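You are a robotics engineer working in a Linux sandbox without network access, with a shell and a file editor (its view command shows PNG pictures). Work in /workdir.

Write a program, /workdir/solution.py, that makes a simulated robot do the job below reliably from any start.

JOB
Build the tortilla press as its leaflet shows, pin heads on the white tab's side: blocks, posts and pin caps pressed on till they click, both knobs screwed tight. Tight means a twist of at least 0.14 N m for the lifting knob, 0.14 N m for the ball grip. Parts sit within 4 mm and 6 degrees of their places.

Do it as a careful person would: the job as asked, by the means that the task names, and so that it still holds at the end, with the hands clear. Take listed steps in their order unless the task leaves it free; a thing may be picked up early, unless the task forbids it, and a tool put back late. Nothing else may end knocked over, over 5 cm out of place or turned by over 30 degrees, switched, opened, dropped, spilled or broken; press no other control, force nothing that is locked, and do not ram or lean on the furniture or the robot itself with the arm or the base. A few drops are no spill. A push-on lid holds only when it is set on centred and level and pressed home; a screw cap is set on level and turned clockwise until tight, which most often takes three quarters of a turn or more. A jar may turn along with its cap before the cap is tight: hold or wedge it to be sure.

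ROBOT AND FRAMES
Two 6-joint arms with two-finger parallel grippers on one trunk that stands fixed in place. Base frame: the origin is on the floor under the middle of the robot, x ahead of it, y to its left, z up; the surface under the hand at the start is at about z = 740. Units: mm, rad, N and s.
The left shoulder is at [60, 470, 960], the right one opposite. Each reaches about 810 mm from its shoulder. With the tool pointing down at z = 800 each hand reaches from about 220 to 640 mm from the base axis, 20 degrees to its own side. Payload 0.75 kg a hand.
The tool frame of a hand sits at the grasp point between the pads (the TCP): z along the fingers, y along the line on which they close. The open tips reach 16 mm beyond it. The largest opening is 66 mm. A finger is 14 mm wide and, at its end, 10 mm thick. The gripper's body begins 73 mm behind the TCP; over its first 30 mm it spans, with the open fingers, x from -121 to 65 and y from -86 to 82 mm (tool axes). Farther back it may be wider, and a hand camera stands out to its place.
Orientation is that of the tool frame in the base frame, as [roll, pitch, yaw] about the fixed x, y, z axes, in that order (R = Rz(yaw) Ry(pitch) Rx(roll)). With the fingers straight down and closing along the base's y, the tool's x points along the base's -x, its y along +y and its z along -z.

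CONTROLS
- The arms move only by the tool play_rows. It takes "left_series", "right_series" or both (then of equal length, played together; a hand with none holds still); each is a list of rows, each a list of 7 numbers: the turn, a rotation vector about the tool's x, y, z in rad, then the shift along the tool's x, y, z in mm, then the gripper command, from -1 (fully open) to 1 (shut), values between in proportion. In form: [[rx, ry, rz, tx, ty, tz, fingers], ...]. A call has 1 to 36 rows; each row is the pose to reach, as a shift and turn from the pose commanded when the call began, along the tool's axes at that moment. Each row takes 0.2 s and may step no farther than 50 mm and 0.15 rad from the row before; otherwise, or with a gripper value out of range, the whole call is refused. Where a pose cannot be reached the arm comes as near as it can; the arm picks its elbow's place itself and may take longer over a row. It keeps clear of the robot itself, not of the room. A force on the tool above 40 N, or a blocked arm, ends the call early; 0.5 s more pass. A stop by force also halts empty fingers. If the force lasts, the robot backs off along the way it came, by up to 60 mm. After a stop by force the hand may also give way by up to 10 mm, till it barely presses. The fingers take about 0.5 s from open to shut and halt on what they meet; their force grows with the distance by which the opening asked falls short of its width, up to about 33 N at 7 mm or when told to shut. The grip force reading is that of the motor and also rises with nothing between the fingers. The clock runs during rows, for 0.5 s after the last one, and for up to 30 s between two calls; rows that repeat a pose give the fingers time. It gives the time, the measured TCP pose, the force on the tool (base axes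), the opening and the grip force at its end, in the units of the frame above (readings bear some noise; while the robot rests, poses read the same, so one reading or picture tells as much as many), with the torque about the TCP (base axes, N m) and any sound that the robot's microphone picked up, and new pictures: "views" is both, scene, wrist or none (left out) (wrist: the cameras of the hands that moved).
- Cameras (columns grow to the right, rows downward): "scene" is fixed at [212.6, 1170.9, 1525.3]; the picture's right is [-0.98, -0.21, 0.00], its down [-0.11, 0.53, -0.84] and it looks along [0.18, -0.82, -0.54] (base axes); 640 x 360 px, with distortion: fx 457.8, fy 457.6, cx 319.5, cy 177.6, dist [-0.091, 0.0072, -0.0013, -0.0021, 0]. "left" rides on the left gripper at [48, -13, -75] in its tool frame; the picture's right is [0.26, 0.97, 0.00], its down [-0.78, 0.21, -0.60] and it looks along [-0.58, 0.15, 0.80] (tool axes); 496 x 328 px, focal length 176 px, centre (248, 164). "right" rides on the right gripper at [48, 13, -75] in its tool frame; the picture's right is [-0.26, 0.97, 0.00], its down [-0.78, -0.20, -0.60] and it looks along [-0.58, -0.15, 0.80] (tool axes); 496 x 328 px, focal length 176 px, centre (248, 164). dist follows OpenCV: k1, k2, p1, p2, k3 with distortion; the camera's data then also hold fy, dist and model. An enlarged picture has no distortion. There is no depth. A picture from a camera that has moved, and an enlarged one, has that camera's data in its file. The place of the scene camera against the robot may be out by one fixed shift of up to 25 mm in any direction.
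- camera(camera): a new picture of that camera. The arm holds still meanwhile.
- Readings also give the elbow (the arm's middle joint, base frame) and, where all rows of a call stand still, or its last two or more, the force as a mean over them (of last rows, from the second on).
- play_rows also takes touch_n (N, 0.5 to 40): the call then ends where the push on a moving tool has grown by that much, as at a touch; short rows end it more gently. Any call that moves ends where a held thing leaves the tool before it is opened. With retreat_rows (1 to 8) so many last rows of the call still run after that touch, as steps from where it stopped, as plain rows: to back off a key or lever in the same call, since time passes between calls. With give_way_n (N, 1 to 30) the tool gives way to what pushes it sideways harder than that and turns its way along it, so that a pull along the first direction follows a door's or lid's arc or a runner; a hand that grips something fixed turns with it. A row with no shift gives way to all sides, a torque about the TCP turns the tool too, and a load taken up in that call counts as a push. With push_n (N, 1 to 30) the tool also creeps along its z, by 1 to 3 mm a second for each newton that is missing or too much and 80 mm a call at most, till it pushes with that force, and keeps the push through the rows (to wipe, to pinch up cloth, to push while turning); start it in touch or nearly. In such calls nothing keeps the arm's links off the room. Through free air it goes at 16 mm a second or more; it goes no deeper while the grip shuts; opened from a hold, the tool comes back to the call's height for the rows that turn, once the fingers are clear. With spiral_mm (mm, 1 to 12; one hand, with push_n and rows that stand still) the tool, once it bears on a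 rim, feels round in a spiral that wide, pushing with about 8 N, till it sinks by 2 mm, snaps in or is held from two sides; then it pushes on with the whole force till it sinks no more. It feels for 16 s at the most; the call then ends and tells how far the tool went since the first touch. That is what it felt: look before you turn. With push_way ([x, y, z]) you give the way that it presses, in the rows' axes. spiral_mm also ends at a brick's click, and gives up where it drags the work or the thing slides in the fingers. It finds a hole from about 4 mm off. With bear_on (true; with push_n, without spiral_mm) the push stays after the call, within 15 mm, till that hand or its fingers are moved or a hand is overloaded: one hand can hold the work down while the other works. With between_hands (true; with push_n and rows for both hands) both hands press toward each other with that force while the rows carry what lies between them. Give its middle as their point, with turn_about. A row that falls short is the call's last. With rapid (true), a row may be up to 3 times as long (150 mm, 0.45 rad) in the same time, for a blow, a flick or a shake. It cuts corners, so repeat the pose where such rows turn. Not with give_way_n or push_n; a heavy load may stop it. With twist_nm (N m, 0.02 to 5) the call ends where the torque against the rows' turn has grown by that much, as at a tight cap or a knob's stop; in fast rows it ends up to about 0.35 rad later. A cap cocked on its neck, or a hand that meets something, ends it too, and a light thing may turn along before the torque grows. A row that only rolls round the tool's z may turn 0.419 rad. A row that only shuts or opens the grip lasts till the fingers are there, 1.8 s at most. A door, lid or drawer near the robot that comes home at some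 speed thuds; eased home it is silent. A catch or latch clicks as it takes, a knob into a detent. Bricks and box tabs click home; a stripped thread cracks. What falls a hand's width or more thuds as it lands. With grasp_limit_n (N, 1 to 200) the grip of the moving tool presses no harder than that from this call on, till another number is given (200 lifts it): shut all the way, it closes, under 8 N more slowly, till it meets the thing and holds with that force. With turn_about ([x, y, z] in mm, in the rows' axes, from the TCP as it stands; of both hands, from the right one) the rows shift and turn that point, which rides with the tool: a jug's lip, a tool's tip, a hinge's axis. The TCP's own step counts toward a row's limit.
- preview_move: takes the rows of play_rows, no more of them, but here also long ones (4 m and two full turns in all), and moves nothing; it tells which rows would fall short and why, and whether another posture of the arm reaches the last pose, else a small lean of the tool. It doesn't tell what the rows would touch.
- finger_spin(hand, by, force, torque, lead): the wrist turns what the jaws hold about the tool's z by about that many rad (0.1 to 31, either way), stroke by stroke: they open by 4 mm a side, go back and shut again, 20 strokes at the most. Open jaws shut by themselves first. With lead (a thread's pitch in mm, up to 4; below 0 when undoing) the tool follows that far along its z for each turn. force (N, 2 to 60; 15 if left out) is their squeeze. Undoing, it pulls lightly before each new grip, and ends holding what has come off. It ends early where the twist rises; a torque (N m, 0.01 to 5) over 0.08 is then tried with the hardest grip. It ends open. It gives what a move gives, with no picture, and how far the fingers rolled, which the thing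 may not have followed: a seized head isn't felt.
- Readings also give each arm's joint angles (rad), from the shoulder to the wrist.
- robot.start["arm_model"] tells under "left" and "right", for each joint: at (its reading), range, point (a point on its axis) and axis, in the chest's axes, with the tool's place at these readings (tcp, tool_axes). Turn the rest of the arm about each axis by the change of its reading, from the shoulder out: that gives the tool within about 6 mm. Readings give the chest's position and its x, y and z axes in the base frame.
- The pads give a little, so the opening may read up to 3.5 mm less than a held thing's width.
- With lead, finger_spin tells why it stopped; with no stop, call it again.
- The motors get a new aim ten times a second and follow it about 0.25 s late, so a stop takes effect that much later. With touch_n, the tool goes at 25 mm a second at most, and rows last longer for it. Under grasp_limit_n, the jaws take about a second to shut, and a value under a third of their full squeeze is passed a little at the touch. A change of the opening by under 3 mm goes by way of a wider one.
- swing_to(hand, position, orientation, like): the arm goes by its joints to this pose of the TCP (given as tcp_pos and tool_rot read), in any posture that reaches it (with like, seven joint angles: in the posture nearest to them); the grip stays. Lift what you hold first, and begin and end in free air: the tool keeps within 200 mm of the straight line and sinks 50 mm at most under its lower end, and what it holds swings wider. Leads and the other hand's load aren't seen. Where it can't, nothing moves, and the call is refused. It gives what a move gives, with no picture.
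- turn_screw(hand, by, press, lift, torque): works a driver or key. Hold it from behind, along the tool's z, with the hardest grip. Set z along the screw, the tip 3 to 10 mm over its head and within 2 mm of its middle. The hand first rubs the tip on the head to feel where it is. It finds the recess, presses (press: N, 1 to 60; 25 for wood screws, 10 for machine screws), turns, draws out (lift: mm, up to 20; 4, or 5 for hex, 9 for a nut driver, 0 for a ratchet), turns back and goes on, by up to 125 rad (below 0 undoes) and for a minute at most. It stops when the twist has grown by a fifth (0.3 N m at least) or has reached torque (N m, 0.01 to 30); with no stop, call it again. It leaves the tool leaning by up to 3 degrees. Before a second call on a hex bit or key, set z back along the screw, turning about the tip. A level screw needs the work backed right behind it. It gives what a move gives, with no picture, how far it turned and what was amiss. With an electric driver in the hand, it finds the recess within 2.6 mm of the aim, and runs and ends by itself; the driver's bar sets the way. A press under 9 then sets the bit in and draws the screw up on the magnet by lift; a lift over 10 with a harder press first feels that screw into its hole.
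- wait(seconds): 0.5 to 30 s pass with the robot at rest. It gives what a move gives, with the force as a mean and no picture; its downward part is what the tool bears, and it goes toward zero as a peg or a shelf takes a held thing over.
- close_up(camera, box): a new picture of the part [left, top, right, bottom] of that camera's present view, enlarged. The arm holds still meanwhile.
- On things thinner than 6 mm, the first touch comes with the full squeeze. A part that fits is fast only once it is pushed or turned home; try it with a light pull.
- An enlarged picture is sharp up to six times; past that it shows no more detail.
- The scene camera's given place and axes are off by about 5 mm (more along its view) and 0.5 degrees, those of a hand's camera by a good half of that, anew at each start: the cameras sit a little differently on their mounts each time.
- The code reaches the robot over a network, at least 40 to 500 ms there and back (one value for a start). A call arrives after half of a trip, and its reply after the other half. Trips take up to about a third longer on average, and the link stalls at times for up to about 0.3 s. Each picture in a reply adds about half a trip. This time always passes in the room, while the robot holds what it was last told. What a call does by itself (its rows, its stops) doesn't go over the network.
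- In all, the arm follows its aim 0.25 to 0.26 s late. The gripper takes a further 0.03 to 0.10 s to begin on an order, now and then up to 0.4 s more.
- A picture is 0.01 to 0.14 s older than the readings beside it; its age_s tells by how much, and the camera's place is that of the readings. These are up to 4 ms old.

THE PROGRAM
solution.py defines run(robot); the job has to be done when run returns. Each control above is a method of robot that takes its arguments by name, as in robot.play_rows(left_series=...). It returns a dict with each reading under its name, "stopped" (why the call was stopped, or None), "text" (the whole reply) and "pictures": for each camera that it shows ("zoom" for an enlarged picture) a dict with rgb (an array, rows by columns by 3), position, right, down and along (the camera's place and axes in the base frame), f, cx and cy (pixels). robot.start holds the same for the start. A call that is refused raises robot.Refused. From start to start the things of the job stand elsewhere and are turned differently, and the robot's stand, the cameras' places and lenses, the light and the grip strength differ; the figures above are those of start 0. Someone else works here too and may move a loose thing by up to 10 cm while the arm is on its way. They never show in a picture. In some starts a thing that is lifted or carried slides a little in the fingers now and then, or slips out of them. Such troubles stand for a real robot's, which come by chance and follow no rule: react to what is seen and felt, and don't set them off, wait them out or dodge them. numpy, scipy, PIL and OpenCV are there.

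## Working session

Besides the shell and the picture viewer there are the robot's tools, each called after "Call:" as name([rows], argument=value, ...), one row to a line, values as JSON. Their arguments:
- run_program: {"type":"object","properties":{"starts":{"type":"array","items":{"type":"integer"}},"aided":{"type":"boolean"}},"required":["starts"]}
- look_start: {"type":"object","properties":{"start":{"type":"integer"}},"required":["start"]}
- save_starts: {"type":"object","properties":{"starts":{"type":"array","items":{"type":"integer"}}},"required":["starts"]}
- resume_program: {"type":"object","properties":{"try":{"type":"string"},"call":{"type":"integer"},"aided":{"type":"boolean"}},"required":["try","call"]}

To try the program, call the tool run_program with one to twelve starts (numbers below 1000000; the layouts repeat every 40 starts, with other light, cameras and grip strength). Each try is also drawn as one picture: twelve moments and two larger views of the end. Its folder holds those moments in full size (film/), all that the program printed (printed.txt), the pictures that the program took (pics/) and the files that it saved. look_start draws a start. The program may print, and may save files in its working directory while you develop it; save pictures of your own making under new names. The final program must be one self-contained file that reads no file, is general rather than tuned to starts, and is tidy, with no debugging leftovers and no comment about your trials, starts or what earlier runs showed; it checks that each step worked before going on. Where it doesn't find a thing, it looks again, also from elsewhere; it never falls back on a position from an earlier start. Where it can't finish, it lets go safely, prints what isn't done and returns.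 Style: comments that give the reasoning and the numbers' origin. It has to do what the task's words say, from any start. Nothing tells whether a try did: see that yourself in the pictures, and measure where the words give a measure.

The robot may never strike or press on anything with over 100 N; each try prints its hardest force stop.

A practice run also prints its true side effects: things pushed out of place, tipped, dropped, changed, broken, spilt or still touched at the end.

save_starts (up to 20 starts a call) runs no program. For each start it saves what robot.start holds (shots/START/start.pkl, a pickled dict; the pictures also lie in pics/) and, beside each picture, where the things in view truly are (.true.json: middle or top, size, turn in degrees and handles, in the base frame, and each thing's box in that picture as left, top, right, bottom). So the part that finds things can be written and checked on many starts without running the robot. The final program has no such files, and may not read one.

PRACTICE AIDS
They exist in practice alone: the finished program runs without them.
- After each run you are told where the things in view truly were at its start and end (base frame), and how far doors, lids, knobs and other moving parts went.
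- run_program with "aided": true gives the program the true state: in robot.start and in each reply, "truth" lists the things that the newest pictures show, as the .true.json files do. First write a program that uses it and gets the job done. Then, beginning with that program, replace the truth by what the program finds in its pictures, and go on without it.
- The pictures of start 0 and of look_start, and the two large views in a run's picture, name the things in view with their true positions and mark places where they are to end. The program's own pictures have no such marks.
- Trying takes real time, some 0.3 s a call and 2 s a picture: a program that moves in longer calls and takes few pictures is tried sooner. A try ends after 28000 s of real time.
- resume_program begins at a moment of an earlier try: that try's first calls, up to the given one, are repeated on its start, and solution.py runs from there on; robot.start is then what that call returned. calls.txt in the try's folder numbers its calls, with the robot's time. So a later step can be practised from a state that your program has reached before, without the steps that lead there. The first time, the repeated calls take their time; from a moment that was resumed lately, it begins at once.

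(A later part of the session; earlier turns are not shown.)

```bash
cd /workdir; cat src/c_vision.py src/d_belief.py
```

```text
# ----------------------------------------------------------------------------------------------
# Fitting shapes to the edges in pictures
# ----------------------------------------------------------------------------------------------
# Brightness and two colour differences. The colours count double: shadows and wood grain are
# mostly steps in brightness, the outlines of the parts are steps in colour too.
OPPONENT = np.array([[0.33, 0.34, 0.33], [1.6, -1.6, 0.0], [0.8, 0.8, -1.6]], np.float32)

# The materials as Gaussians over (log R/G, log G/B, log G), with the table's own colour moved to
# TABLE_TINT: name, mean, standard deviations, correlations (first with second, first with third,
# second with third).
TABLE_TINT = np.array([0.19, 0.28])
MATERIALS = [
    ("table", (0.19, 0.28, 5.08), (0.03, 0.05, 0.25), (0.6, -0.4, -0.3)),
    ("dark", (0.34, 0.21, 4.3), (0.08, 0.11, 0.35), (0.85, 0.0, 0.0)),
    ("oak", (0.39, 0.50, 4.65), (0.08, 0.12, 0.35), (0.7, -0.4, -0.3)),
    ("white", (0.04, 0.03, 5.3), (0.04, 0.05, 0.25), (0.5, 0.0, 0.0)),
    ("grey", (0.03, -0.02, 4.6), (0.08, 0.10, 0.4), (0.7, 0.0, 0.0)),
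    ("black", (0.03, -0.02, 3.5), (0.11, 0.13, 0.4), (0.6, 0.0, 0.0)),
    ("green", (-0.55, 0.42, 4.4), (0.22, 0.14, 0.4), (-0.5, 0.0, 0.0)),
    ("red", (1.05, 0.05, 3.9), (0.25, 0.10, 0.4), (0.3, -0.5, 0.0)),
]
# What each kind of piece may look like.
LOOKS = {"dark": ("dark",), "oak": ("oak",), "dowel": ("table", "oak"), "white": ("white", "grey"),
         "steel": ("white", "grey", "black"), "black": ("black", "grey"), "green": ("green",),
         "red": ("red",), "table": ("table",)}


def log_colours(rgb):
    logs = np.log(np.asarray(rgb, np.float32) + 6)
    return np.stack([logs[..., 0] - logs[..., 1], logs[..., 1] - logs[..., 2], logs[..., 1]], -1)


def table_tint(rgb):
    """The colour cast of a camera, from the table's colour in a wide picture (mean shift)."""
    values, mode = log_colours(rgb[::3, ::3]).reshape(-1, 3), np.r_[TABLE_TINT, 5.1]
    for width in (1.6, 1.2, 1.0, 1.0, 1.0):
        weights = np.exp(-0.5 * (((values - mode) / (width * np.array([0.05, 0.08, 0.3]))) ** 2).sum(1))
        mode = weights @ values / (weights.sum() + 1e-9)
    return mode[:2] - TABLE_TINT


class Picture:
    def __init__(self, data, tint=(0.0, 0.0)):
        self.rgb = np.asarray(data["rgb"], np.uint8)
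        self.height, self.width = self.rgb.shape[:2]
        self.f, self.centre = data["f"], np.array([data["cx"], data["cy"]]) - 0.5
        self.read = frame(square(np.array([data["right"], data["down"], data["along"]]).T),
                          data["position"])
        smooth = cv2.GaussianBlur(self.rgb.astype(np.float32), (0, 0), 0.6)
        self.colours = smooth @ OPPONENT.T
        self.logs = log_colours(smooth) - np.float32([*tint, 0])
        self.steps, self.odds = None, None

    def looks(self, kind):
        """For each pixel the chance that it shows this kind of piece."""
        if self.odds is None:
            odds = {}
            for name, mean, deviations, (ab, ac, bc) in MATERIALS:
                cover = np.outer(deviations, deviations) * [[1, ab, ac], [ab, 1, bc], [ac, bc, 1]]
                whiten = np.linalg.inv(np.linalg.cholesky(cover)).astype(np.float32)
                far = (((self.logs - np.float32(mean)) @ whiten.T) ** 2) @ np.ones(3, np.float32)
                # Student's t with 9 degrees of freedom: shadows and glare lie far out.
                odds[name] = odds.get(name, 0) + np.linalg.det(whiten) / (1 + far / 9) ** 6
            total = sum(odds.values()) + np.float32(0.02)
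            self.odds = {look: sum(odds[name] for name in names) / total for look, names in LOOKS.items()}
        return self.odds[kind]

    def project(self, points):
        return self.f * points[..., :2] / np.maximum(points[..., 2:], 1.0) + self.centre

    def rays(self, pixels):
        flat = (np.asarray(pixels, float) - self.centre) / self.f
        return np.concatenate([flat, np.ones_like(flat[..., :1])], -1)

    def inside(self, pixels, margin=0):
        return ((pixels >= margin) & (pixels <= np.array([self.width, self.height]) - 1 - margin)).all(-1)

    def sample(self, image, pixels):
        flat = pixels.reshape(len(pixels), -1, 2).astype(np.float32)
        values = cv2.remap(image, flat, None, cv2.INTER_LINEAR, borderMode=cv2.BORDER_REPLICATE)
        return values.reshape(pixels.shape[:-1] + image.shape[2:])

    def step_maps(self):
        """For 8 directions: how strong a step across that direction each pixel shows (0 to 1)."""
        if self.steps is None:
            smooth = cv2.GaussianBlur(self.colours, (0, 0), 0.7)
            level = cv2.GaussianBlur(smooth[..., 0], (0, 0), 2.0)[..., None] + 20
            du = cv2.Sobel(smooth, cv2.CV_32F, 1, 0, scale=1 / 8) / level
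            dv = cv2.Sobel(smooth, cv2.CV_32F, 0, 1, scale=1 / 8) / level
            uu, uv, vv = (du * du).sum(-1), (du * dv).sum(-1), (dv * dv).sum(-1)
            self.steps = np.zeros((8,) + uu.shape, np.float32)
            for k in range(8):
                c, s = np.cos(k * np.pi / 8), np.sin(k * np.pi / 8)
                across = c * c * uu + 2 * c * s * uv + s * s * vv
                along = uu + vv - across
                strength = np.sqrt(np.maximum(across - 4 * along, 0))
                self.steps[k] = cv2.dilate(strength / (strength + 0.04), np.ones((3, 3)))
        return self.steps

    def find_steps(self, pixels, normals, kinds, span):
        """The four best steps within span pixels across each point: offsets and strengths. On an
        outline, a step counts in full only where the piece's colour ends at it."""
        offsets = np.arange(-span - 2, span + 3)
        tangents = normals[:, ::-1] * [1, -1]
        grid = (pixels[:, None, None] + offsets[:, None, None] * normals[:, None, None]
                + np.array([-1.5, 0, 1.5])[:, None] * tangents[:, None, None])
        profile = self.sample(self.colours, grid).mean(2)
        slope = np.linalg.norm(profile[:, 2:] - profile[:, :-2], axis=-1) / 2
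        before, peak, after = slope[:, :-2], slope[:, 1:-1], slope[:, 2:]
        level = (profile[:, :-4, 0] + profile[:, 4:, 0]) / 2 + 20
        strength = np.where((peak > before) & (peak >= after), peak / level, 0)
        at = offsets[2:-2] + np.clip((after - before) / (2 * (2 * peak - before - after) + 1e-6), -0.5, 0.5)
        strength = strength ** 2 / (strength ** 2 + 0.035 ** 2)
        for kind in set(kinds) - {""}:
            which = kinds == kind
            own = self.sample(self.looks(kind), grid[which]).mean(2)
            strength[which] *= 0.2 + 0.8 * np.clip(1.5 * (own[:, :-4] - own[:, 4:]), 0, 1)
        best = np.argsort(-strength, 1)[:, :4]
        return np.take_along_axis(at, best, 1), np.take_along_axis(strength, best, 1)


class Outline:
    """Points along the visible edges of a shape in one picture."""

    def __init__(self, picture, shape, pose, blockers=(), spacing=4.0, most=400):
        """pose and the blockers' poses are given in the camera's frame."""
        eye = inv(pose)[:3, 3]
        starts, ends, out, piece = shape.edges(eye)
        a, b = apply(pose, starts), apply(pose, ends)
        length = np.linalg.norm(picture.project(a) - picture.project(b), axis=1)
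        length = np.minimum(length, 3 * picture.width) * (np.maximum(a[:, 2], b[:, 2]) > 20)
        total = np.r_[0, np.cumsum(length)]
        along = np.arange(spacing / 2, total[-1], spacing)
        edge = np.searchsorted(total, along, "right") - 1
        share = (along - total[edge]) / length[edge]
        points = starts[edge] + share[:, None] * (ends - starts)[edge]
        seen = apply(pose, points)
        keep = np.flatnonzero((seen[:, 2] > 20) & picture.inside(picture.project(seen), 4)
                              & (points[:, 2] > shape.true_from))
        keep = keep[~shape.hides(points[keep], eye, piece[edge[keep]])]
        for other, other_pose in blockers:
            back = inv(other_pose)
            keep = keep[~other.hides(apply(back, seen[keep]), back[:3, 3])]
        self.in_view = len(keep) / max(len(along), 1)
        if len(keep) > most:
            spacing *= len(keep) / most
            keep = keep[np.linspace(0, len(keep) - 1, most).astype(int)]
        edge = edge[keep]
        self.scale = picture.f / seen[keep, 2]
        # Neighbouring points err alike: 32 pixels or 12 mm of an edge are worth one reading.
        self.worth = spacing / np.maximum(32, 12 * self.scale)
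        self.picture, self.points, self.piece = picture, points[keep], piece[edge]
        self.ways, self.out = unit(ends - starts)[edge], out[edge]
        self.pixels = picture.project(seen[keep])
        tangents = unit(picture.project(apply(pose, self.points + 0.1 * self.ways)) - self.pixels)
        self.normals = tangents[:, ::-1] * [1, -1]
        outward = picture.project(apply(pose, self.points + 0.1 * self.out)) - self.pixels
        self.normals *= np.where(np.sum(outward * self.normals, 1) < 0, -1, 1)[:, None]
        self.outer = self.out.any(1)
        self.kinds = np.where(self.outer, np.array([p.colour or "" for p in shape.pieces])[self.piece], "")

    def best_shift(self, reach):
        """The shift in pixels, up to reach, that lays the outline best on the picture's steps."""
        maps = self.picture.step_maps()
        bins = np.round(np.arctan2(self.normals[:, 1], self.normals[:, 0]) / (np.pi / 8)).astype(int) % 8
        rim, size = reach + 4, 2 * reach + 1
        padded = np.pad(maps, ((0, 0), (rim, rim), (rim, rim)), constant_values=0.2)
        own = {kind: np.pad(self.picture.looks(kind), rim, mode="edge") for kind in set(self.kinds) - {""}}

        def window(image, pixel):
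            u, v = np.round(pixel).astype(int) + 4
            return image[v:v + size, u:u + size]

        score = np.zeros((size, size), np.float32)
        for k, pixel, normal, kind in zip(bins, self.pixels, self.normals, self.kinds):
            if kind:
                ends = window(own[kind], pixel - 3 * normal) - window(own[kind], pixel + 3 * normal)
                score += window(padded[k], pixel) * (0.2 + 0.8 * np.maximum(ends, 0))
            else:
                score += 0.4 * window(padded[k], pixel)
        score = cv2.GaussianBlur(score, (0, 0), 1.0)
        v, u = np.mgrid[-reach:reach + 1, -reach:reach + 1]
        best = np.argmax(score * (1 - 0.15 * (u * u + v * v) / reach ** 2))
        return np.array([u.flat[best], v.flat[best]], float)

    def rates(self, pose):
        """Pixels that each point moves in u and v for a shift and turn of the shape in its own axes."""
        seen = apply(pose, self.points)
        slope = np.zeros((len(seen), 2, 3))
        slope[:, 0, 0] = slope[:, 1, 1] = 1
        slope[:, :, 2] = -seen[:, :2] / seen[:, 2:]
        slope = (slope * (self.picture.f / seen[:, 2])[:, None, None]) @ pose[:3, :3]
        return np.concatenate([slope, np.cross(self.points[:, None], slope)], 2)


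def nudged(pose, step):
    return pose @ frame(rot(step[3:]), step[:3])


def own_difference(A, B):
    D = inv(A) @ B
    return np.r_[D[:3, 3], rotvec(D)]


class Fit:
    """The pose of a shape in the camera's frame, from pictures taken at one place.

    spread is the covariance of the guess, as a shift and turn in the shape's own axes.
    support is the share of the visible outline that found its edge."""

    def __init__(self, pictures, shape, guess, spread, blockers=(), start=None, slide=True):
        self.pose = guess if start is None else start
        self.support, self.count, self.spread = 0.0, 0, spread
        weight = np.linalg.inv(spread)
        widest = sorted(pictures, key=lambda picture: picture.f)[:1]
        if slide:
            self.slide(widest[0], shape, spread, blockers)
        for used, span, widths in ((widest, 20, (12, 8, 5)), (pictures, 9, (4, 2.5, 1.5)),
                                   (pictures, 4, (1.5, 1.0, 0.8))):
            self.outlines = [Outline(picture, shape, self.pose, blockers) for picture in used]
            self.outlines = [outline for outline in self.outlines if len(outline.points)]
            self.count = sum(len(outline.points) for outline in self.outlines)
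            if self.count < 8:
                self.support = 0.0
                continue
            found = [o.picture.find_steps(o.pixels, o.normals, o.kinds, span) for o in self.outlines]
            offsets, strengths = (np.vstack(column) for column in zip(*found))
            rates = np.vstack([np.einsum("nk,nkj->nj", o.normals, o.rates(self.pose)) for o in self.outlines])
            trust = np.concatenate([np.where(o.outer, 1.0, 0.5) * o.worth for o in self.outlines])
            scale = np.concatenate([o.scale for o in self.outlines])
            prior, step = own_difference(guess, self.pose), np.zeros(6)
            for width in np.repeat(widths, 3):
                # The shapes themselves are good to about 0.1 mm.
                error = np.hypot(0.5 * width, 0.1 * scale)
                misses = (offsets - (rates @ step)[:, None]) / error[:, None]
                odds = strengths * np.exp(-0.5 * (misses / 2) ** 2)
                shares = odds / (odds.sum(1, keepdims=True) + 0.1)
                worth = trust / error ** 2
                information = (rates.T * (shares.sum(1) * worth)) @ rates + weight
                step = np.linalg.solve(information, rates.T @ ((shares * offsets).sum(1) * worth) - weight @ prior)
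            self.pose, self.spread = nudged(self.pose, step), np.linalg.inv(information)
            self.hits = (strengths * np.exp(-0.5 * (misses / 3) ** 2)).max(1)
            self.support = float(np.average(self.hits, weights=trust))
        off = own_difference(guess, self.pose)
        self.surprise = float(np.sqrt(off @ weight @ off))

    def slide(self, picture, shape, spread, blockers):
        """A first, wide search: the outline slides over the picture as a whole."""
        outline = Outline(picture, shape, self.pose, blockers, most=200)
        if len(outline.points) < 8:
            return
        rates = outline.rates(self.pose).mean(0)
        pixel_spread = rates @ spread @ rates.T
        reach = int(np.clip(3 * np.sqrt(np.linalg.eigvalsh(pixel_spread)[-1]), 4, 90))
        gain = spread @ rates.T @ np.linalg.inv(pixel_spread + 0.01 * np.eye(2))
        self.pose = nudged(self.pose, gain @ outline.best_shift(reach))


def carry(T):
    """Takes a small shift and turn of one frame to that of a frame which stands at T in it."""
    R, p = T[:3, :3], T[:3, 3]
    A = np.zeros((6, 6))
    A[:3, :3] = A[3:, 3:] = R.T
    A[:3, 3:] = R.T @ np.cross(np.eye(3), p).T
    return A


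def carried(spread, T):
    return carry(T) @ spread @ carry(T).T


def spread_of(shifts, degrees):
    return np.diag(np.r_[np.ones(3) * shifts, np.ones(3) * degrees * DEG] ** 2)
# ----------------------------------------------------------------------------------------------
# What is known: a Kalman filter over the arms' errors and the poses of all things
# ----------------------------------------------------------------------------------------------
class Belief:
    """The unknowns come in sixes. Each six belongs to an Offset, which holds its best value."""
    SIZE = 6 * 32

    def __init__(self):
        self.cover, self.offsets = np.zeros((self.SIZE, self.SIZE)), []

    def spread(self, rates):
        return rates @ self.cover @ rates.T

    def settle(self, rates, before, change, after):
        """Something that depends on the unknowns by these rates was known with the covariance
        before. A measurement changed it, and left the covariance after."""
        gain = self.cover @ rates.T @ np.linalg.inv(before)
        for offset, step in zip(self.offsets, (gain @ change).reshape(-1, 6)):
            offset.nudge(step)
        cover = self.cover - gain @ (before - after) @ gain.T
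        self.cover = (cover + cover.T) / 2

    def observe(self, rates, miss, errors):
        before = self.spread(rates) + np.diag(np.square(errors))
        self.settle(rates, before, np.asarray(miss, float), 0 * before)


class Offset:
    """Six unknowns: a pose, or a value for each joint."""

    def __init__(self, belief, value, spread):
        self.belief, self.slot = belief, slice(6 * len(belief.offsets), 6 * len(belief.offsets) + 6)
        belief.offsets.append(self)
        self.rates = np.eye(belief.SIZE)[self.slot]
        self.reset(value, spread)

    def nudge(self, step):
        self.value = nudged(self.value, step) if self.value.ndim == 2 else self.value + step

    def loosen(self, spread, keep=1.0):
        self.belief.cover[self.slot] *= keep
        self.belief.cover[:, self.slot] *= keep
        self.belief.cover[self.slot, self.slot] += spread

    def reset(self, value, spread):
        self.value = np.array(value, float)
        self.loosen(spread, keep=0.0)

    def follow(self, value, rates):
        """From now on it stands for something that depends on the unknowns by these rates."""
        change = np.eye(self.belief.SIZE)
        change[self.slot] = rates
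        self.value, self.belief.cover = value, change @ self.belief.cover @ change.T

    def upon(self, pose, rates):
        return pose @ self.value, carry(self.value) @ rates + self.rates


def relative(outer, inner):
    """One (pose, rates) pair as seen from another."""
    pose = inv(outer[0]) @ inner[0]
    return pose, inner[1] - carry(pose) @ outer[1]


ROOM = (np.eye(4), np.zeros((6, Belief.SIZE)))


class Thing:
    """A part. It rides on its holder: an arm, another part, or nothing."""

    def __init__(self, belief, kind, pose, spread):
        self.kind, self.holder, self.place = kind, None, Offset(belief, pose, spread)

    def shape(self):
        return SHAPES[self.kind]

    @property
    def pose(self):
        return self.place.value if self.holder is None else self.holder.pose @ self.place.value

    @property
    def middle(self):
        return apply(self.pose, self.shape.middle)

    def known(self):
        return self.place.upon(*(ROOM if self.holder is None else self.holder.known()))

    def ride_on(self, holder):
        self.place.follow(*relative(ROOM if holder is None else holder.known(), self.known()))
        self.holder = holder

    def loosen(self, shifts, degrees):
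        """It may have moved by so much, about its middle and along the room's axes."""
        self.place.loosen(carried(spread_of(shifts, degrees), inv(shift(*self.middle)) @ self.pose))
```

```bash
cd /workdir; cat src/e_arm.py src/f_world.py
```

```text
# ----------------------------------------------------------------------------------------------
# The arms
# ----------------------------------------------------------------------------------------------
# Lengths from the robot's arm model: shoulder to elbow, elbow to wrist, wrist to TCP.
UPPER_ARM, FOREARM, WRIST = np.array([59.55, 0.0, 300.0]), 300.0, 199.8
JOINTS = [0, 1, 3, 4, 5, 6]          # the readings' third angle is always 0
# Measured in free motion: how far each joint gives way (rad for each N m).
GIVE = np.array([14, 8, 7, 17, 17, 65]) / 1000
OPEN = 66.0


def about_y(angle):
    c, s = np.cos(angle), np.sin(angle)
    return np.array([[c, 0, s], [0, 1, 0], [-s, 0, c]])


def about_z(angle):
    c, s = np.cos(angle), np.sin(angle)
    return np.array([[c, -s, 0], [s, c, 0], [0, 0, 1]])


class Posture:
    def __init__(self, arm, q):
        waist = about_z(-arm.sign * q[0])
        self.upper = waist @ about_y(q[1])
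        self.fore = waist @ about_y(q[1] + q[2])
        rolled = self.fore @ about_z(-arm.sign * q[3])
        R = rolled @ about_y(q[4]) @ about_z(-arm.sign * q[5])
        self.elbow = arm.shoulder + self.upper @ UPPER_ARM
        self.wrist = self.elbow + FOREARM * self.fore[:, 2]
        self.tool = frame(R, self.wrist + WRIST * R[:, 2])
        self.axes = np.array([-arm.sign * Z, waist[:, 1], waist[:, 1], -arm.sign * self.fore[:, 2],
                              rolled[:, 1], -arm.sign * R[:, 2]])
        self.pivots = np.array([arm.shoulder] * 2 + [self.elbow] + [self.wrist] * 3)

    def rates(self, point):
        """The shift of a point on the hand, and the hand's turn, for a turn of each joint."""
        return np.vstack([np.cross(self.axes, point - self.pivots).T, self.axes.T])

    def torques(self, point, force, torque=(0, 0, 0)):
        return self.rates(point).T @ np.r_[np.asarray(force) / 1000, torque]

    def sag(self):
        """How far each command must lie from its joint to bear the arm's weight (fitted to the
        readings in many postures)."""
        links = np.array([self.upper[:, 2], self.fore[:, 2], self.tool[:3, 2]])
        weights = [[0, 0, 0], [15.5, 12, 3.8], [0, 9.5, 2.4], [0, 0, 7], [0, 0, 6], [0, 0, 0]]
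        return np.sum(self.axes @ np.cross(links, Z).T * weights, 1) / 1000

    def friction(self):
        """How far each joint trails its command as it moves; the shoulder does so more under load."""
        return np.array([3, 7.7 + 340 * abs(self.sag()[1]), 7.5, 3, 3.5, 3]) / 1000


class Arm:
    """Joint angles here are always those that the motors read; poses are the true ones, as far
    as the pictures have told the difference."""

    def __init__(self, link, belief, side, start):
        self.link, self.side, self.sign = link, side, 1 if side == "left" else -1
        self.shoulder = np.round(start["chest position"]) + (60, 470 * self.sign, 0)
        self.q, self.load, self.opening = None, None, OPEN
        self.zero = Offset(belief, np.zeros(6), np.diag(np.array([1, 1, 1, 2.5, 2.5, 2.5]) * DEG) ** 2)
        self.flex = Offset(belief, [0, -0.42, -0.44, 0, 0, 0], np.diag([0, 0.25, 0.27, 0.6, 0.5, 0]) ** 2)
        self.drift = Offset(belief, np.zeros(6), spread_of(0.8, 0.25))
        self.read(start)
        self.lens = Picture(start["pictures"][side])
        self.tint = table_tint(self.lens.rgb)
        self.read_mount = inv(Posture(self, self.q).tool) @ self.lens.read
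        self.mount = Offset(belief, self.read_mount, spread_of(2.5, 0.3))
        self.command, self.ways, self.trims = self.felt_command, np.ones(6, int), np.zeros((2, 6))

    # Where the arm is
    def angles(self, tool):
        """The joint angles that give a pose (or each of an array of them), with the elbow up and the
        wrist bent down. Out of reach, the elbow's angle says so by being straight."""
        x, y, z = np.moveaxis(tool[..., :3, 3] - WRIST * tool[..., :3, 2] - self.shoulder, -1, 0)
        upper, out = np.linalg.norm(UPPER_ARM), np.hypot(x, y)
        bend = np.arccos(np.clip((out ** 2 + z ** 2 - upper ** 2 - FOREARM ** 2) / (2 * upper * FOREARM), -1, 1))
        lean = np.arctan2(out, z) - np.arctan2(FOREARM * np.sin(bend), upper + FOREARM * np.cos(bend))
        crank, heading = np.arctan2(UPPER_ARM[0], UPPER_ARM[2]), np.arctan2(y, x)
        c, s, cos, sin = np.cos(heading), np.sin(heading), np.cos(lean + bend), np.sin(lean + bend)
        fore = np.stack([c * cos, s * cos, -sin, -s, c, 0 * c, c * sin, s * sin, cos], -1)
        R = fore.reshape(x.shape + (3, 3)) @ tool[..., :3, :3]
        return np.stack([-self.sign * heading, lean - crank, bend + crank,
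                         -self.sign * np.arctan2(R[..., 1, 2], R[..., 0, 2]), np.arccos(np.clip(R[..., 2, 2], -1, 1)),
                         -self.sign * np.arctan2(R[..., 2, 1], -R[..., 2, 0])], -1)

    def true_posture(self, q):
        return Posture(self, q + self.zero.value + self.flex.value * Posture(self, q).sag())

    def pose_at(self, q):
        return nudged(self.true_posture(q).tool, self.drift.value)

    def solve(self, tool):
        q = self.angles(tool @ inv(nudged(np.eye(4), self.drift.value))) - self.zero.value
        return q - self.flex.value * Posture(self, q).sag()

    def effort(self, tool):
        """How awkward a pose is: 0 is easy, infinite is out of reach. Near a straight elbow or wrist
        the joints must go far for a small step of the hand, and friction spoils the aim."""
        _, _, elbow, twist, bend, roll = np.moveaxis(self.angles(tool) - self.zero.value, -1, 0)
        room = np.stack([elbow - 0.42, 1.9 - abs(twist), bend - 0.2, 2.1 - bend, 2.95 - abs(roll)], -1)
        cost = np.clip(1 - room / [0.55, 1.0, 0.4, 0.2, 0.3], 0, 1) ** 2 @ [3, 1, 1, 1, 1]
        return np.where((room.min(-1) > 0) & (tool[..., 0, 3] > 190), cost, np.inf)[()]

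    @property
    def pose(self):
        return self.pose_at(self.q)

    @property
    def eye(self):
        return self.pose @ self.mount.value

    def known(self):
        posture = self.true_posture(self.q)
        rates = np.kron(np.eye(2), posture.tool[:3, :3].T) @ posture.rates(posture.tool[:3, 3])
        return self.pose, rates @ self.zero.rates + rates * posture.sag() @ self.flex.rates + self.drift.rates

    def known_eye(self):
        return self.mount.upon(*self.known())

    def read(self, reply):
        def value(name):
            return reply[f"{self.side}_{name}"]

        roll, pitch, yaw = value("tool_rot")
        tool = frame(rot(yaw * Z) @ rot(pitch * Y) @ rot(roll * X), value("tcp_pos"))
        self.arrive(self.angles(tool))
        self.gap = value("finger_gap")
        self.force = np.array(reply.get(f"{self.side}_mean force", value("wrist_force")), float)
        # The forces are reckoned from the motors, so they tell how far off the command lies.
        posture = Posture(self, self.q)
        self.strain = GIVE * posture.torques(posture.wrist, self.force, value("torque"))
        self.felt_command = Posture(self, self.q + posture.sag() - self.strain).tool

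    def arrive(self, q):
        """The error that the joints' zeros and flex don't explain changes over about 150 mm."""
        if self.q is not None:
            way = difference(Posture(self, self.q).tool, Posture(self, q).tool)
            keep = np.exp(-(np.linalg.norm(way[:3]) + 150 * np.linalg.norm(way[3:])) / 150)
            self.drift.value *= keep
            self.drift.loosen((1 - keep ** 2) * spread_of(0.8, 0.25), keep)
        self.q = q

    # Moving
    def lead(self, q, force=(0, 0, 0)):
        """The joints' commands that bring them to these angles, with a force at the TCP. Each is
        led by its friction in the way that it is going, and by what has been learnt about that way."""
        posture = Posture(self, q)
        weight = WEIGHTS.get(self.load.kind, 0) if self.load else 0
        return (q + posture.sag() + (2 * self.ways - 1) * posture.friction() + self.trims[self.ways, range(6)]
                + GIVE * posture.torques(posture.tool[:3, 3], force + weight * Z))

    def commands(self, path):
        poses, before = [], self.q
        for q in path:
            self.ways, before = np.where(np.abs(q - before) > 0.0004, q > before, self.ways), q
            poses.append(Posture(self, self.lead(q)).tool)
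        return poses

    def rows(self, poses):
        """The poses, with more put in wherever a step is over 48 mm or 0.145 rad."""
        steps, before = [], self.command
        for pose in poses:
            way = difference(before, pose)
            count = int(max(np.linalg.norm(way[:3]) / 48, np.linalg.norm(way[3:]) / 0.145)) + 1
            steps += [between(before, pose, (k + 1) / count) for k in range(count)]
            before = pose
        return steps

    def play(self, poses, **options):
        """Goes through commanded poses; tells whether it came to the last."""
        while poses:
            poses = self.rows(poses)
            now, poses = poses[:36], poses[36:]
            ways = [own_difference(self.command, pose) for pose in now]
            series = [[*map(float, way[3:]), *map(float, way[:3]), float(1 - 2 * self.opening / OPEN)] for way in ways]
            stopped = self.link.call("play_rows", **{f"{self.side}_series": series}, **options)["stopped"]
            # After a stop the robot takes the measured pose for its command.
            self.command = Posture(self, self.q).tool if stopped else now[-1]
            if stopped:
                return False
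        return True

    def follow(self, path, **options):
        return self.play(self.commands(path), **options)

    def line(self, goal, speed=150.0, ease=True, start=None):
        """Joint angles for a straight way to a pose, slow at its end; speed in mm a second."""
        start = self.pose if start is None else start
        way = difference(start, goal)
        length = max(np.linalg.norm(way[:3]), 200 * np.linalg.norm(way[3:]), 1e-6)
        left, step = [0.0], 1.5 if ease else speed / 5
        while left[-1] + step < length:
            left.append(left[-1] + step)
            step = min(2 * step, speed / 5)
        return [self.solve(between(goal, start, rest / length)) for rest in left[::-1]]

    def miss(self, goal, point):
        """How far a point of the hand (in its own axes) is from where the goal has it, and the turn."""
        return difference(self.pose @ shift(*point), goal @ shift(*point))

    def close_in(self, goal, way, within, point=(0, 0, 0), tries=8):
        """Brings a point of the hand within so many mm of a goal, from which it will go on along a way.
        The joints stick and slip by 2 to 4 mrad, so small corrections fail. But a slow run-up
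        from the same side ends in much the same place each time, and that can be trimmed."""
        q = self.solve(goal)
        back = self.solve(moved(goal, -3 * way)) - q
        self.ways = np.where(np.abs(back) > 0.0005, back < 0, self.ways)
        back -= (2 * self.ways - 1) * (2 * Posture(self, q).friction() + 0.009)
        for count in range(tries):
            aim = self.lead(q)
            if not self.play([Posture(self, aim + share * back).tool for share in (0.6, 1, 0.7, 0.4, 0.2, 0.1, 0, 0)]):
                return False
            self.learn(q, 0.35 if count else 0.7)
            miss = self.miss(goal, point)
            along = miss[:3] @ way
            if max(np.linalg.norm(miss[:3] - along * way), abs(along) / 2.5, 40 * np.linalg.norm(miss[3:])) < within:
                break
        return True

    def learn(self, q, share):
        """The joints should have come to these angles. Most of the miss holds for either way."""
        step = share * np.clip(q - self.q, -0.02, 0.02)
        self.trims += 0.75 * step
        self.trims[self.ways, range(6)] += 0.25 * step

    def glide(self, goal, speed=60.0, **options):
        """Straight on to a pose. Joints that have hardly any way to go are left as they stick."""
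        path = self.line(goal, speed)
        way = path[-1] - self.solve(frame(goal[:3, :3], self.pose[:3, 3]))
        way = np.where(np.abs(path[-1] - self.q) > 0.02, path[-1] - self.q, way)
        self.ways = np.where(np.abs(way) > 0.008, way > 0, self.ways)
        return self.play([Posture(self, self.lead(q)).tool for q in path + path[-1:]], **options)

    def push(self, goal, force, rows=5, **options):
        """Leans on what holds the hand at a goal. The commands are worked out joint by joint, so
        that the force has no part that would shove the work sideways."""
        aim, start = self.lead(self.solve(goal), force), self.angles(self.command)
        path = np.linspace(start, aim, rows + 1)[[*range(1, rows + 1), rows, rows]]
        return self.play([Posture(self, q).tool for q in path], **options)

    def set_fingers(self, opening, rows=2, **options):
        self.opening = float(np.clip(opening, 0, OPEN))
        self.play([self.command] * rows, **options)

    # Looking
    def shoot(self, points=None, margin=0.0, finest=0.2):
        """A picture of these points of the room with a margin round them, or of the whole view.
        It is not enlarged beyond finest mm to a pixel."""
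        size = np.array([self.lens.width, self.lens.height], float)
        middle, share = size / 2, 1.0
        if points is not None:
            seen = apply(inv(self.eye), points)
            pixels, depth = self.lens.project(seen), np.maximum(seen[:, 2:], 30)
            room = 1.2 * margin * self.lens.f / depth
            low, high = np.clip((pixels - room).min(0), 0, size), np.clip((pixels + room).max(0), 0, size)
            share = np.clip(max(*(high - low) / size, finest * self.lens.f / np.median(depth)), 1 / 6, 1)
            middle = np.clip((low + high) / 2, share * size / 2, size - share * size / 2)
        corners = np.r_[middle - share * size / 2, middle + share * size / 2].clip(0, np.r_[size, size])
        reply = self.link.call("close_up", camera=self.side, box=[float(v) for v in corners])
        picture = Picture(reply["pictures"]["zoom"], self.tint)
        self.arrive(self.angles(picture.read @ inv(self.read_mount)))
        return picture


class Link:
    """Calls the robot and hands the readings to both arms."""

    def __init__(self, robot):
        self.robot, self.arms, self.reply, self.heard = robot, [], robot.start, []

    def call(self, control, **arguments):
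        self.reply = getattr(self.robot, control)(**arguments)
        self.heard += [line for line in self.reply["text"].splitlines() if line.startswith("heard")]
        if "clock" in self.reply:
            for arm in self.arms:
                arm.read(self.reply)
        return self.reply

    def clicked(self):
        """Whether a part has snapped home since the list of sounds was emptied, and not popped off again."""
        sounds = " ".join(self.heard)
        return sounds.rfind("snap") > sounds.rfind("pop")
# ----------------------------------------------------------------------------------------------
# The room: what is in the way, and what the cameras see of it
# ----------------------------------------------------------------------------------------------
FOREARM_SHAPE = Shape([box((-35, 35), (-35, 35), (-30, FOREARM))], margin=5)


def nearest(shape, pose, others, enough):
    """The clearance between a shape and others, or enough."""
    points = apply(pose, shape.skin)
    low, high = points.min(0), points.max(0)
    for other, other_pose in others:
        middle = apply(other_pose, other.middle)
        if enough > 0 and np.linalg.norm(middle - middle.clip(low, high)) < other.reach + enough:
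            enough = other.distance(apply(inv(other_pose), points), enough)
            enough = shape.distance(apply(inv(pose) @ other_pose, other.skin), enough)
    return min(enough, low[2] - TABLE)


class World:
    def __init__(self, robot):
        self.link, self.belief, self.things = Link(robot), Belief(), []
        self.arms = self.link.arms = [Arm(self.link, self.belief, side, robot.start) for side in ("left", "right")]

    def other(self, arm):
        return self.arms[arm is self.arms[0]]

    def all(self, kind):
        return [thing for thing in self.things if thing.kind == kind]

    def add(self, kind, pose, spread):
        self.things.append(Thing(self.belief, kind, pose, spread))
        return self.things[-1]

    # Moving about
    def obstacles(self, arm=None, skip=()):
        found = [(thing.shape, thing.pose) for thing in self.things if thing not in skip and not (arm and thing is arm.load)]
        if arm:
            other = self.other(arm)
            posture = other.true_posture(other.q)
            found += [(hand(round(other.gap)), other.pose), (FOREARM_SHAPE, frame(posture.fore, posture.elbow))]
        return found

    def clearance(self, arm, tools, enough, skip=()):
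        """How near the hand and its load come to anything in these poses, or enough."""
        obstacles = self.obstacles(arm, skip)
        for tool in tools:
            enough = nearest(hand(round(max(arm.gap, arm.opening))), tool, obstacles, enough)
            if arm.load:
                enough = nearest(arm.load.shape, tool @ arm.load.place.value, obstacles, enough)
        return enough

    def travel(self, arm, goal):
        """Up, across by the joints, and down; no higher than is needed to pass 20 mm clear of
        everything, so that a part that slips has no long fall."""
        def raised(pose, height):
            if height <= pose[2, 3]:
                return pose
            pose = moved(pose, (height - pose[2, 3]) * Z)
            for _ in range(12):
                if arm.angles(pose)[2] < 0.45:
                    pose = moved(pose, 8 * unit((arm.shoulder - pose[:3, 3]) * [1, 1, 0]))
            return pose

        start = arm.pose
        lowest = min(start[2, 3], goal[2, 3])
        for height in np.arange(lowest, max(lowest + 1, TABLE + 300), 20):
            first, last = raised(start, height), raised(goal, height)
            a, b = arm.solve(first), arm.solve(last)
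            coarse = [arm.pose_at(q) for q in np.linspace(a, b, 9)]
            steps = np.array([difference(*pair) for pair in zip(coarse, coarse[1:])]).reshape(8, 2, 3)
            count = int(8 * (np.linalg.norm(steps, axis=2) / [44, 0.135]).max()) + 1
            if self.clearance(arm, [arm.pose_at(q) for q in np.linspace(a, b, 2 * count + 1)], 20) >= 20:
                break
        path = [arm.q] + ([] if first is start else arm.line(first, 200, ease=False))
        path += list(np.linspace(a, b, count + 1)[1:])
        path += [] if last is goal else arm.line(goal, 200, ease=False, start=last)
        # Shorter steps at the end, so that the arm doesn't swing past the goal.
        return arm.follow(path[1:-1] + [path[-2] + share * (path[-1] - path[-2]) for share in (0.6, 0.9, 1.0)])

    def park(self, arm):
        self.travel(arm, frame(DOWN, (330, 440 * arm.sign, TABLE + 270)))

    # Seeing
    def blockers(self, arm, thing):
        back = inv(arm.eye)
        others = self.obstacles(arm, [thing])
        if arm.load not in (None, thing):
            others.append((arm.load.shape, arm.load.pose))
        return [(fingers(round(arm.gap)), inv(arm.mount.value))] + [(shape, back @ pose) for shape, pose in others]

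    def expect(self, arm, thing):
        """Where a thing should be in the camera's frame, the rates, and how sure that is."""
        guess, rates = relative(arm.known_eye(), thing.known())
        return guess, rates, self.belief.spread(rates) + spread_of(0.05, 0.02)

    def frame_up(self, arm, thing, near=None):
        """A picture of what can be seen of a thing, or of that much of it near a point."""
        guess, _, spread = self.expect(arm, thing)
        outline = Outline(arm.lens, thing.shape, guess, self.blockers(arm, thing), spacing=2)
        points = apply(thing.pose, outline.points if len(outline.points) > 3 else thing.shape.corners)
        if near is not None:
            distance = np.linalg.norm(points - near, axis=1)
            points = points[distance < max(80, np.percentile(distance, 50))]
        return arm.shoot(points, 4 + 2.5 * np.sqrt(np.trace(spread[:3, :3]) / 2))

    def fit(self, arm, thing, pictures, least=0.6):
        """Finds a thing near where it is expected, and learns from it."""
        guess, rates, spread = self.expect(arm, thing)
        fit = Fit(pictures, thing.shape, guess, spread, self.blockers(arm, thing))
        found = fit.support >= least and fit.surprise < 5.5
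        if found:
            self.belief.settle(rates, spread, own_difference(guess, fit.pose), fit.spread)
        return found

    def see(self, arm, thing, near=None):
        least = 0.3 if thing.kind in PIN_LENGTH else 0.45 if thing is arm.load else 0.55
        return self.fit(arm, thing, [self.frame_up(arm, thing, near)], least)

    def find_fingers(self, arm):
        """The fingertips in the picture tell how the camera sits on the hand."""
        shape = fingers(round(arm.gap))
        picture = arm.shoot(apply(arm.pose, [(0, side * (arm.gap / 2 + 8), 8) for side in (1, -1)]), 12)
        guess, rates = relative(arm.known_eye(), arm.known())
        spread = self.belief.spread(rates) + spread_of(0.3, 0.1)
        fit = Fit([picture], shape, guess, spread)
        if fit.support > 0.6:
            self.belief.settle(rates, spread, own_difference(guess, fit.pose), fit.spread)
        return fit.support > 0.6

    def viewpoints(self, arm, target, distance, leans=(0, 25), aims=(8, 24)):
        """Poses of the hand that show a point in the open part of its picture, with their effort.
        lean is the tool's angle from upright, aim the angle between the line of sight and the tool."""
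        views = []
        for yaw, lean, aim in itertools.product(range(0, 360, 30), leans, aims):
            R = rot(yaw * DEG * Z) @ DOWN @ rot(-lean * DEG * Y)
            sight = unit([-np.sin(aim * DEG), -0.1 * np.sign(arm.mount.value[1, 3]), np.cos(aim * DEG)])
            tool = frame(R, target - R @ (arm.mount.value[:3, 3] + distance * sight))
            if np.isfinite(arm.effort(tool)):
                views.append((arm.effort(tool), tool))
        return sorted(views, key=lambda view: view[0])
```

```bash
cd /workdir; cat src/g_plan.py src/h_skills.py
```

```text
# ----------------------------------------------------------------------------------------------
# Ways to hold the parts, and the choice among them
# ----------------------------------------------------------------------------------------------
PINCH = 10.0     # the pads take a part about this far along the fingers from the TCP
ROUND = ("knob", "ball", "cap", *PIN_LENGTH)


class Grip:
    """The tool's pose in a part's frame. The fingers close along one of the part's axes. They come
    down along another, leaning by some degrees, till their lowest corner is level with a point."""

    def __init__(self, point, closing, up, lean, width, room=12.0, cost=0.0):
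        R = np.array([np.cross(closing, -up), closing, -up]).T @ rot(-lean * DEG * Y)
        corner = (16 - PINCH) * np.cos(lean * DEG) + 7 * abs(np.sin(lean * DEG))
        self.pose = frame(R, point + corner * up - PINCH * R[:, 2])
        self.width, self.opening, self.cost = width, min(width + room, OPEN), cost


def grips_of(kind):
    ways = {"block": [(8 * Z, Y, Z, 16), (8 * Z, X, Z, 40)],
            "post": [(32 * Z, Y, Z, 16), (48 * Z, Y, Z, 16, 12, 0.2), (32 * Z, X, Z, 40)],
            "disc": [((0, -89, 6.5), Y, Z, 15), ((0, -89, 5), X, Z, 22, 12, 1.0)],
            "plate": [((-4, 0, 23), Y, Z, 30)],
            "lever": [((30, 0, 4), Y, Z, 20), ((-10, 0, 4), Y, Z, 20, 12, 0.5), ((-50, 0, 4), Y, Z, 20, 12, 2.0)],
            "long pin": [((0, 6, -8), X, -Y, 17, 8)],
            "short pin": [((0, 6, -8), X, -Y, 17, 8)],
            "cap": [((0, 3, 9), X, -Y, 16, 8)],
            "knob": [(6 * Z, Y, Z, 24.5)],
            "ball": [(16 * Z, Y, Z, 30)]}[kind]
    sides = (1,) if kind in ("block", "post", "knob", "ball") else (1, -1)
    return [Grip(point, side * closing, up, lean, *more) for point, closing, up, *more in ways for side in sides
            for lean in (0, 12, 24, 34, 42, -12, -24, -34)]


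GRIPS = {kind: grips_of(kind) for kind in SHAPES if kind not in ("base", "rest")}


def likenesses(kind, pose):
    """The poses in which a part looks the same. One that lies has the first with its x level."""
    if kind in ROUND and abs(pose[2, 2]) < 0.9:
        pose = pose @ turn(np.arctan2(pose[2, 0], -pose[2, 1]) * Z)
    count = 24 if kind in ROUND else 2 if kind in ("block", "post") else 1
    return pose @ np.array([turn(2 * np.pi * k / count * Z) for k in range(count)])


def on_table(kind):
    """How a part is best laid on the table."""
    if kind in PIN_LENGTH:
        return shift(z=TABLE + 8.5) @ turn(-4.5 / PIN_LENGTH[kind] * X) @ ACROSS
    return shift(z=TABLE + 8) @ ACROSS if kind == "cap" else shift(z=TABLE)


def awkward(arm, tools):
    """A leaning tool sees and presses less well, and a slanting grip rolls the part as it shuts."""
    cost = arm.effort(tools) + 2 * (1 + tools[..., 2, 2]) + 6 * tools[..., 2, 1] ** 2
    return np.where(tools[..., 2, 2] < -0.6, cost, np.inf)


class Hold:
    """One hand on a part that stands in some pose."""

    def __init__(self, cost=np.inf, arm=None, grip=None, pose=None):
        self.cost, self.arm, self.grip, self.pose = cost, arm, grip, pose


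class Planner:
    def __init__(self, world):
        self.world = world

    def hold(self, arm, part, grip, poses, opening):
        """Of some poses of a part, the one in which an arm holds it best by a grip."""
        obstacles = self.world.obstacles(skip=[part])
        costs, best = awkward(arm, poses @ grip.pose), Hold()
        for k in np.argsort(costs):
            if costs[k] >= best.cost:
                break
            tools = [moved(poses[k] @ grip.pose, lift * Z) for lift in (0, 25)]
            room = min(nearest(hand(round(opening)), tool, obstacles, 5) for tool in tools)
            cost = costs[k] + (5 - room) / 8 + grip.cost / 2
            if room > 0.8 and cost < best.cost:
                best = Hold(cost, arm, grip, poses[k])
        return best

    def holds(self, part, poses, arms, letting_go=False):
        return [self.hold(arm, part, grip, poses, grip.width + 6 if letting_go else grip.opening)
                for arm in arms for grip in GRIPS[part.kind]]

    def plan(self, part, goals, arms):
        """How to take a part up and how to put it down. Where no hand does well at both its place
        and the goal, it is put down on the way, where the other hand or another grip gets it."""
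        takes = self.holds(part, likenesses(part.kind, part.pose), self.world.arms)
        puts = self.holds(part, goals, arms, letting_go=True)
        pairs = [(take.cost + 2 * put.cost, take, put) for take in takes for put in puts
                 if take.grip is put.grip and take.arm is put.arm]
        cost, take, put = min(pairs, key=lambda pair: pair[0], default=(np.inf, None, None))
        takes, puts = (sorted([hold for hold in holds if hold.arm], key=lambda hold: hold.cost)[:8] for holds in (takes, puts))
        if takes and puts and cost > takes[0].cost + 2 * puts[0].cost + RELAY:
            relay = self.relay(part, takes, puts)
            if relay[0] + RELAY < cost:
                return *relay[1:], False
        if np.isinf(cost):
            raise Trouble(f"no hand can take the {part.kind} to its place")
        return take, put, True

    def free_spots(self, part):
        """Poses on the table with 12 mm of room all round the part."""
        obstacles = self.world.obstacles(skip=[part])
        lying = on_table(part.kind)
        lying = moved(lying, -apply(lying, part.shape.middle) * [1, 1, 0])
        edge = part.shape.reach + 15
        turns = [turn(yaw * DEG * Z) @ lying for yaw in range(0, 1 if part.kind in ("knob", "ball") else 360, 20)]
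        spots = []
        for x, y in itertools.product(np.arange(EDGES[0] + edge, 620, 22), np.arange(EDGES[1] + edge, 480, 22)):
            point = np.array([[x, y, TABLE + 4]])
            if all(shape.distance(apply(inv(pose), point), 200) > min(edge, 35) + 8 for shape, pose in obstacles):
                spots += [shift(x, y) @ pose for pose in turns]
        return np.array(spots)

    def relay(self, part, takes, puts):
        spots = self.free_spots(part)
        alike = inv(spots[0]) @ likenesses(part.kind, spots[0])
        there, on = ([weight * hold.cost + awkward(hold.arm, spots[:, None] @ (alike @ hold.grip.pose)).min(1) for hold in holds]
                     for weight, holds in ((1, takes), (2, puts)))
        costs, best = np.min(there, 0) + np.min(on, 0), (np.inf, None, None)
        obstacles = self.world.obstacles(skip=[part])
        for k in np.argsort(costs)[:200]:
            if costs[k] >= best[0] - 0.2:
                break
            if nearest(part.shape, moved(spots[k], 12 * Z), obstacles, 10) < 10:
                continue
            take, put = takes[np.argmin(np.array(there)[:, k])], puts[np.argmin(np.array(on)[:, k])]
            down, up = (self.hold(hold.arm, part, hold.grip, spots[k] @ alike, hold.grip.opening) for hold in (take, put))
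            cost = take.cost + down.cost + up.cost + 2 * put.cost
            if cost < best[0]:
                best = (cost, take, down)
        return best


RELAY = 1.5      # what a stop on the way costs, in the measure of Arm.effort
EDGES = (250.0, -255.0)


class Trouble(Exception):
    pass
# ----------------------------------------------------------------------------------------------
# Handling the parts
# ----------------------------------------------------------------------------------------------
class Hands:
    def __init__(self, world):
        self.world, self.planner = world, Planner(world)

    def go(self, arm, goal):
        world, other = self.world, self.world.other(arm)
        if np.linalg.norm(other.pose[:2, 3] - (330, 440 * other.sign)) > 30:
            world.park(other)
        if not world.travel(arm, goal):
            raise Trouble("the arm was stopped on its way")

    def pick(self, part, take):
        world, arm, grip = self.world, take.arm, take.grip
        hold = inv(part.pose) @ take.pose @ grip.pose
        arm.opening = grip.opening
        self.go(arm, moved(part.pose @ hold, 55 * Z))
        if part.holder:
            world.see(arm, part.holder)
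        if not world.see(arm, part):
            raise Trouble(f"the {part.kind} is not where it was")
        clear = max(apply(part.pose, part.shape.corners)[:, 2].max() - apply(part.pose @ hold, 16 * Z)[2] + 7, 15)
        arm.close_in(moved(part.pose @ hold, clear * Z), -Z, 3.0)
        world.see(arm, part)
        arm.close_in(moved(part.pose @ hold, clear * Z), -Z, 1.2)
        arm.glide(part.pose @ hold)
        arm.set_fingers(0)
        if not -4.5 < arm.gap - grip.width < 2:
            raise Trouble(f"the fingers missed the {part.kind}")
        part.ride_on(arm)
        arm.load, arm.hold = part, hold
        # The pads centre the part and square it to their faces.
        at_pads = hold @ shift(z=PINCH)
        part.place.loosen(carried(spread_of([0.7, 3, 0.5], [5, 2, 8]), inv(at_pads)))
        pose, rates = part.place.value @ at_pads, carry(at_pads) @ part.place.rates
        world.belief.observe(rates[[1, 3, 5]], own_difference(pose, shift(z=PINCH))[[1, 3, 5]], [0.3, 0.8 * DEG, 0.8 * DEG])
        arm.glide(moved(arm.pose, 30 * Z))
        self.see_load(arm)
        return inv(take.pose @ grip.pose) @ part.pose

    def see_load(self, arm):
        part = arm.load
        for shifts, degrees in ((0.5, 1.5), (4, 10)):
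            part.place.loosen(carried(spread_of([shifts, 0.1, shifts], [0.2, degrees, 0.2]), inv(arm.hold @ shift(z=PINCH))))
            if self.world.see(arm, part):
                return
        raise Trouble(f"the {part.kind} can't be seen in the fingers")

    def let_go(self, arm, holder=None, room=6):
        part = arm.load
        part.ride_on(holder)
        arm.load = None
        arm.set_fingers(arm.gap + room + 2)
        return part

    def fetch(self, part, host, seat, arms=None):
        """Gets a part into a hand that can put it in a seat. Gives the hand, and the seat as the
        part is turned."""
        for _ in range(4):
            take, put, direct = self.planner.plan(part, likenesses(part.kind, host.pose @ seat), arms or self.world.arms)
            goal = put.pose @ inv(take.pose) @ part.pose
            seat_now = inv(host.pose) @ goal
            self.pick(part, take)
            if direct:
                return take.arm, seat_now
            self.set_down(take.arm, goal)
        raise Trouble(f"the {part.kind} didn't get to the right hand")

    def set_down(self, arm, goal):
        part = arm.load

        def tool(above):
            return moved(goal, above * Z) @ inv(part.place.value)

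        self.go(arm, tool(25))
        self.see_load(arm)
        arm.close_in(tool(8), -Z, 3.0)
        arm.glide(tool(-1), 25)
        self.let_go(arm, room=10)
        arm.glide(moved(arm.pose, 55 * Z))
        part.loosen([1.5, 1.5, 1], [1, 1, 3])
        self.world.see(arm, part)

    def look_at(self, fitting):
        self.world.see(fitting.arm, fitting.host)
        self.see_load(fitting.arm)

    def line_up(self, fitting, above=25):
        """Carries the load to the mouth of its seat, looking at both on the way."""
        self.go(fitting.arm, moved(fitting.tool(fitting.lead_in + 8), above * Z))
        self.look_at(fitting)
        fitting.arm.close_in(fitting.tool(fitting.lead_in + 8), fitting.way, 2.5)
        self.look_at(fitting)

    def enter(self, fitting, depth, play=(1.2, 1.2)):
        """Tries the mouth till the load goes some mm in. It fits within play mm to either side of
        a place that is known to about 1 mm. Each miss makes the places round it less likely."""
        arm, start = fitting.arm, fitting.aside
        places = np.array(list(itertools.product(np.arange(-3.5, 3.6, 0.5), repeat=2)))

        def fits(place):
            return np.exp(-0.5 * (((places - place) / play) ** 2).sum(1))

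        odds = 1 / (1 + (places ** 2).sum(1) / 3) ** 2.5
        for _ in range(12):
            fitting.aside = start + max(places, key=lambda place: odds @ fits(place))
            arm.close_in(fitting.tool(fitting.lead_in + 3), fitting.way, 0.9, fitting.nose, tries=4)
            for more in (0, 1):
                arm.glide(fitting.tool(fitting.lead_in - depth - more), 20)
                if fitting.short() < fitting.lead_in - depth / 2:
                    break
            tried = fitting.miss()[:2] - start
            self.see_load(arm)
            if fitting.short() < fitting.lead_in - depth / 2:
                fitting.aside = (fitting.aside + start + tried) / 2
                return
            odds *= 1 - 0.85 * fits(tried)
            arm.glide(fitting.tool(fitting.lead_in + 5))
            self.look_at(fitting)
        raise Trouble(f"the {arm.load.kind} doesn't go in")

    def leave(self, fitting, room=6):
        """Lets go of a part in its seat, and looks at it from above."""
        arm, world = fitting.arm, self.world
        self.let_go(arm, fitting.host, room)
        arm.glide(moved(arm.pose, 50 * Z))
        fitting.part.loosen(1, 1.5)
        fitting.host.loosen([1, 1, 0.1], [0.1, 0.1, 0.5])
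        world.see(arm, fitting.host)
        return world.see(arm, fitting.part)


class Fitting:
    """A held part on its way into a seat on a host. It meets the host lead_in mm before it is home,
    with its nose (a point of its own). inward is the way in, in the seat's axes."""

    def __init__(self, arm, host, seat, lead_in, nose=(0, 0, 0), inward=-Z):
        self.arm, self.part, self.host, self.seat = arm, arm.load, host, seat
        self.lead_in, self.own_nose, self.inward, self.aside = lead_in, np.array(nose, float), inward, np.zeros(2)

    @property
    def way(self):
        return (self.host.pose @ self.seat)[:3, :3] @ self.inward

    @property
    def nose(self):
        return apply(self.part.place.value, self.own_nose)

    def tool(self, short):
        return self.host.pose @ self.seat @ shift(*(np.r_[self.aside, 0] - short * self.inward)) @ inv(self.part.place.value)

    def miss(self):
        return apply(inv(self.host.pose @ self.seat) @ self.part.pose, self.own_nose) - self.own_nose

    def short(self):
        return -self.miss() @ self.inward
```

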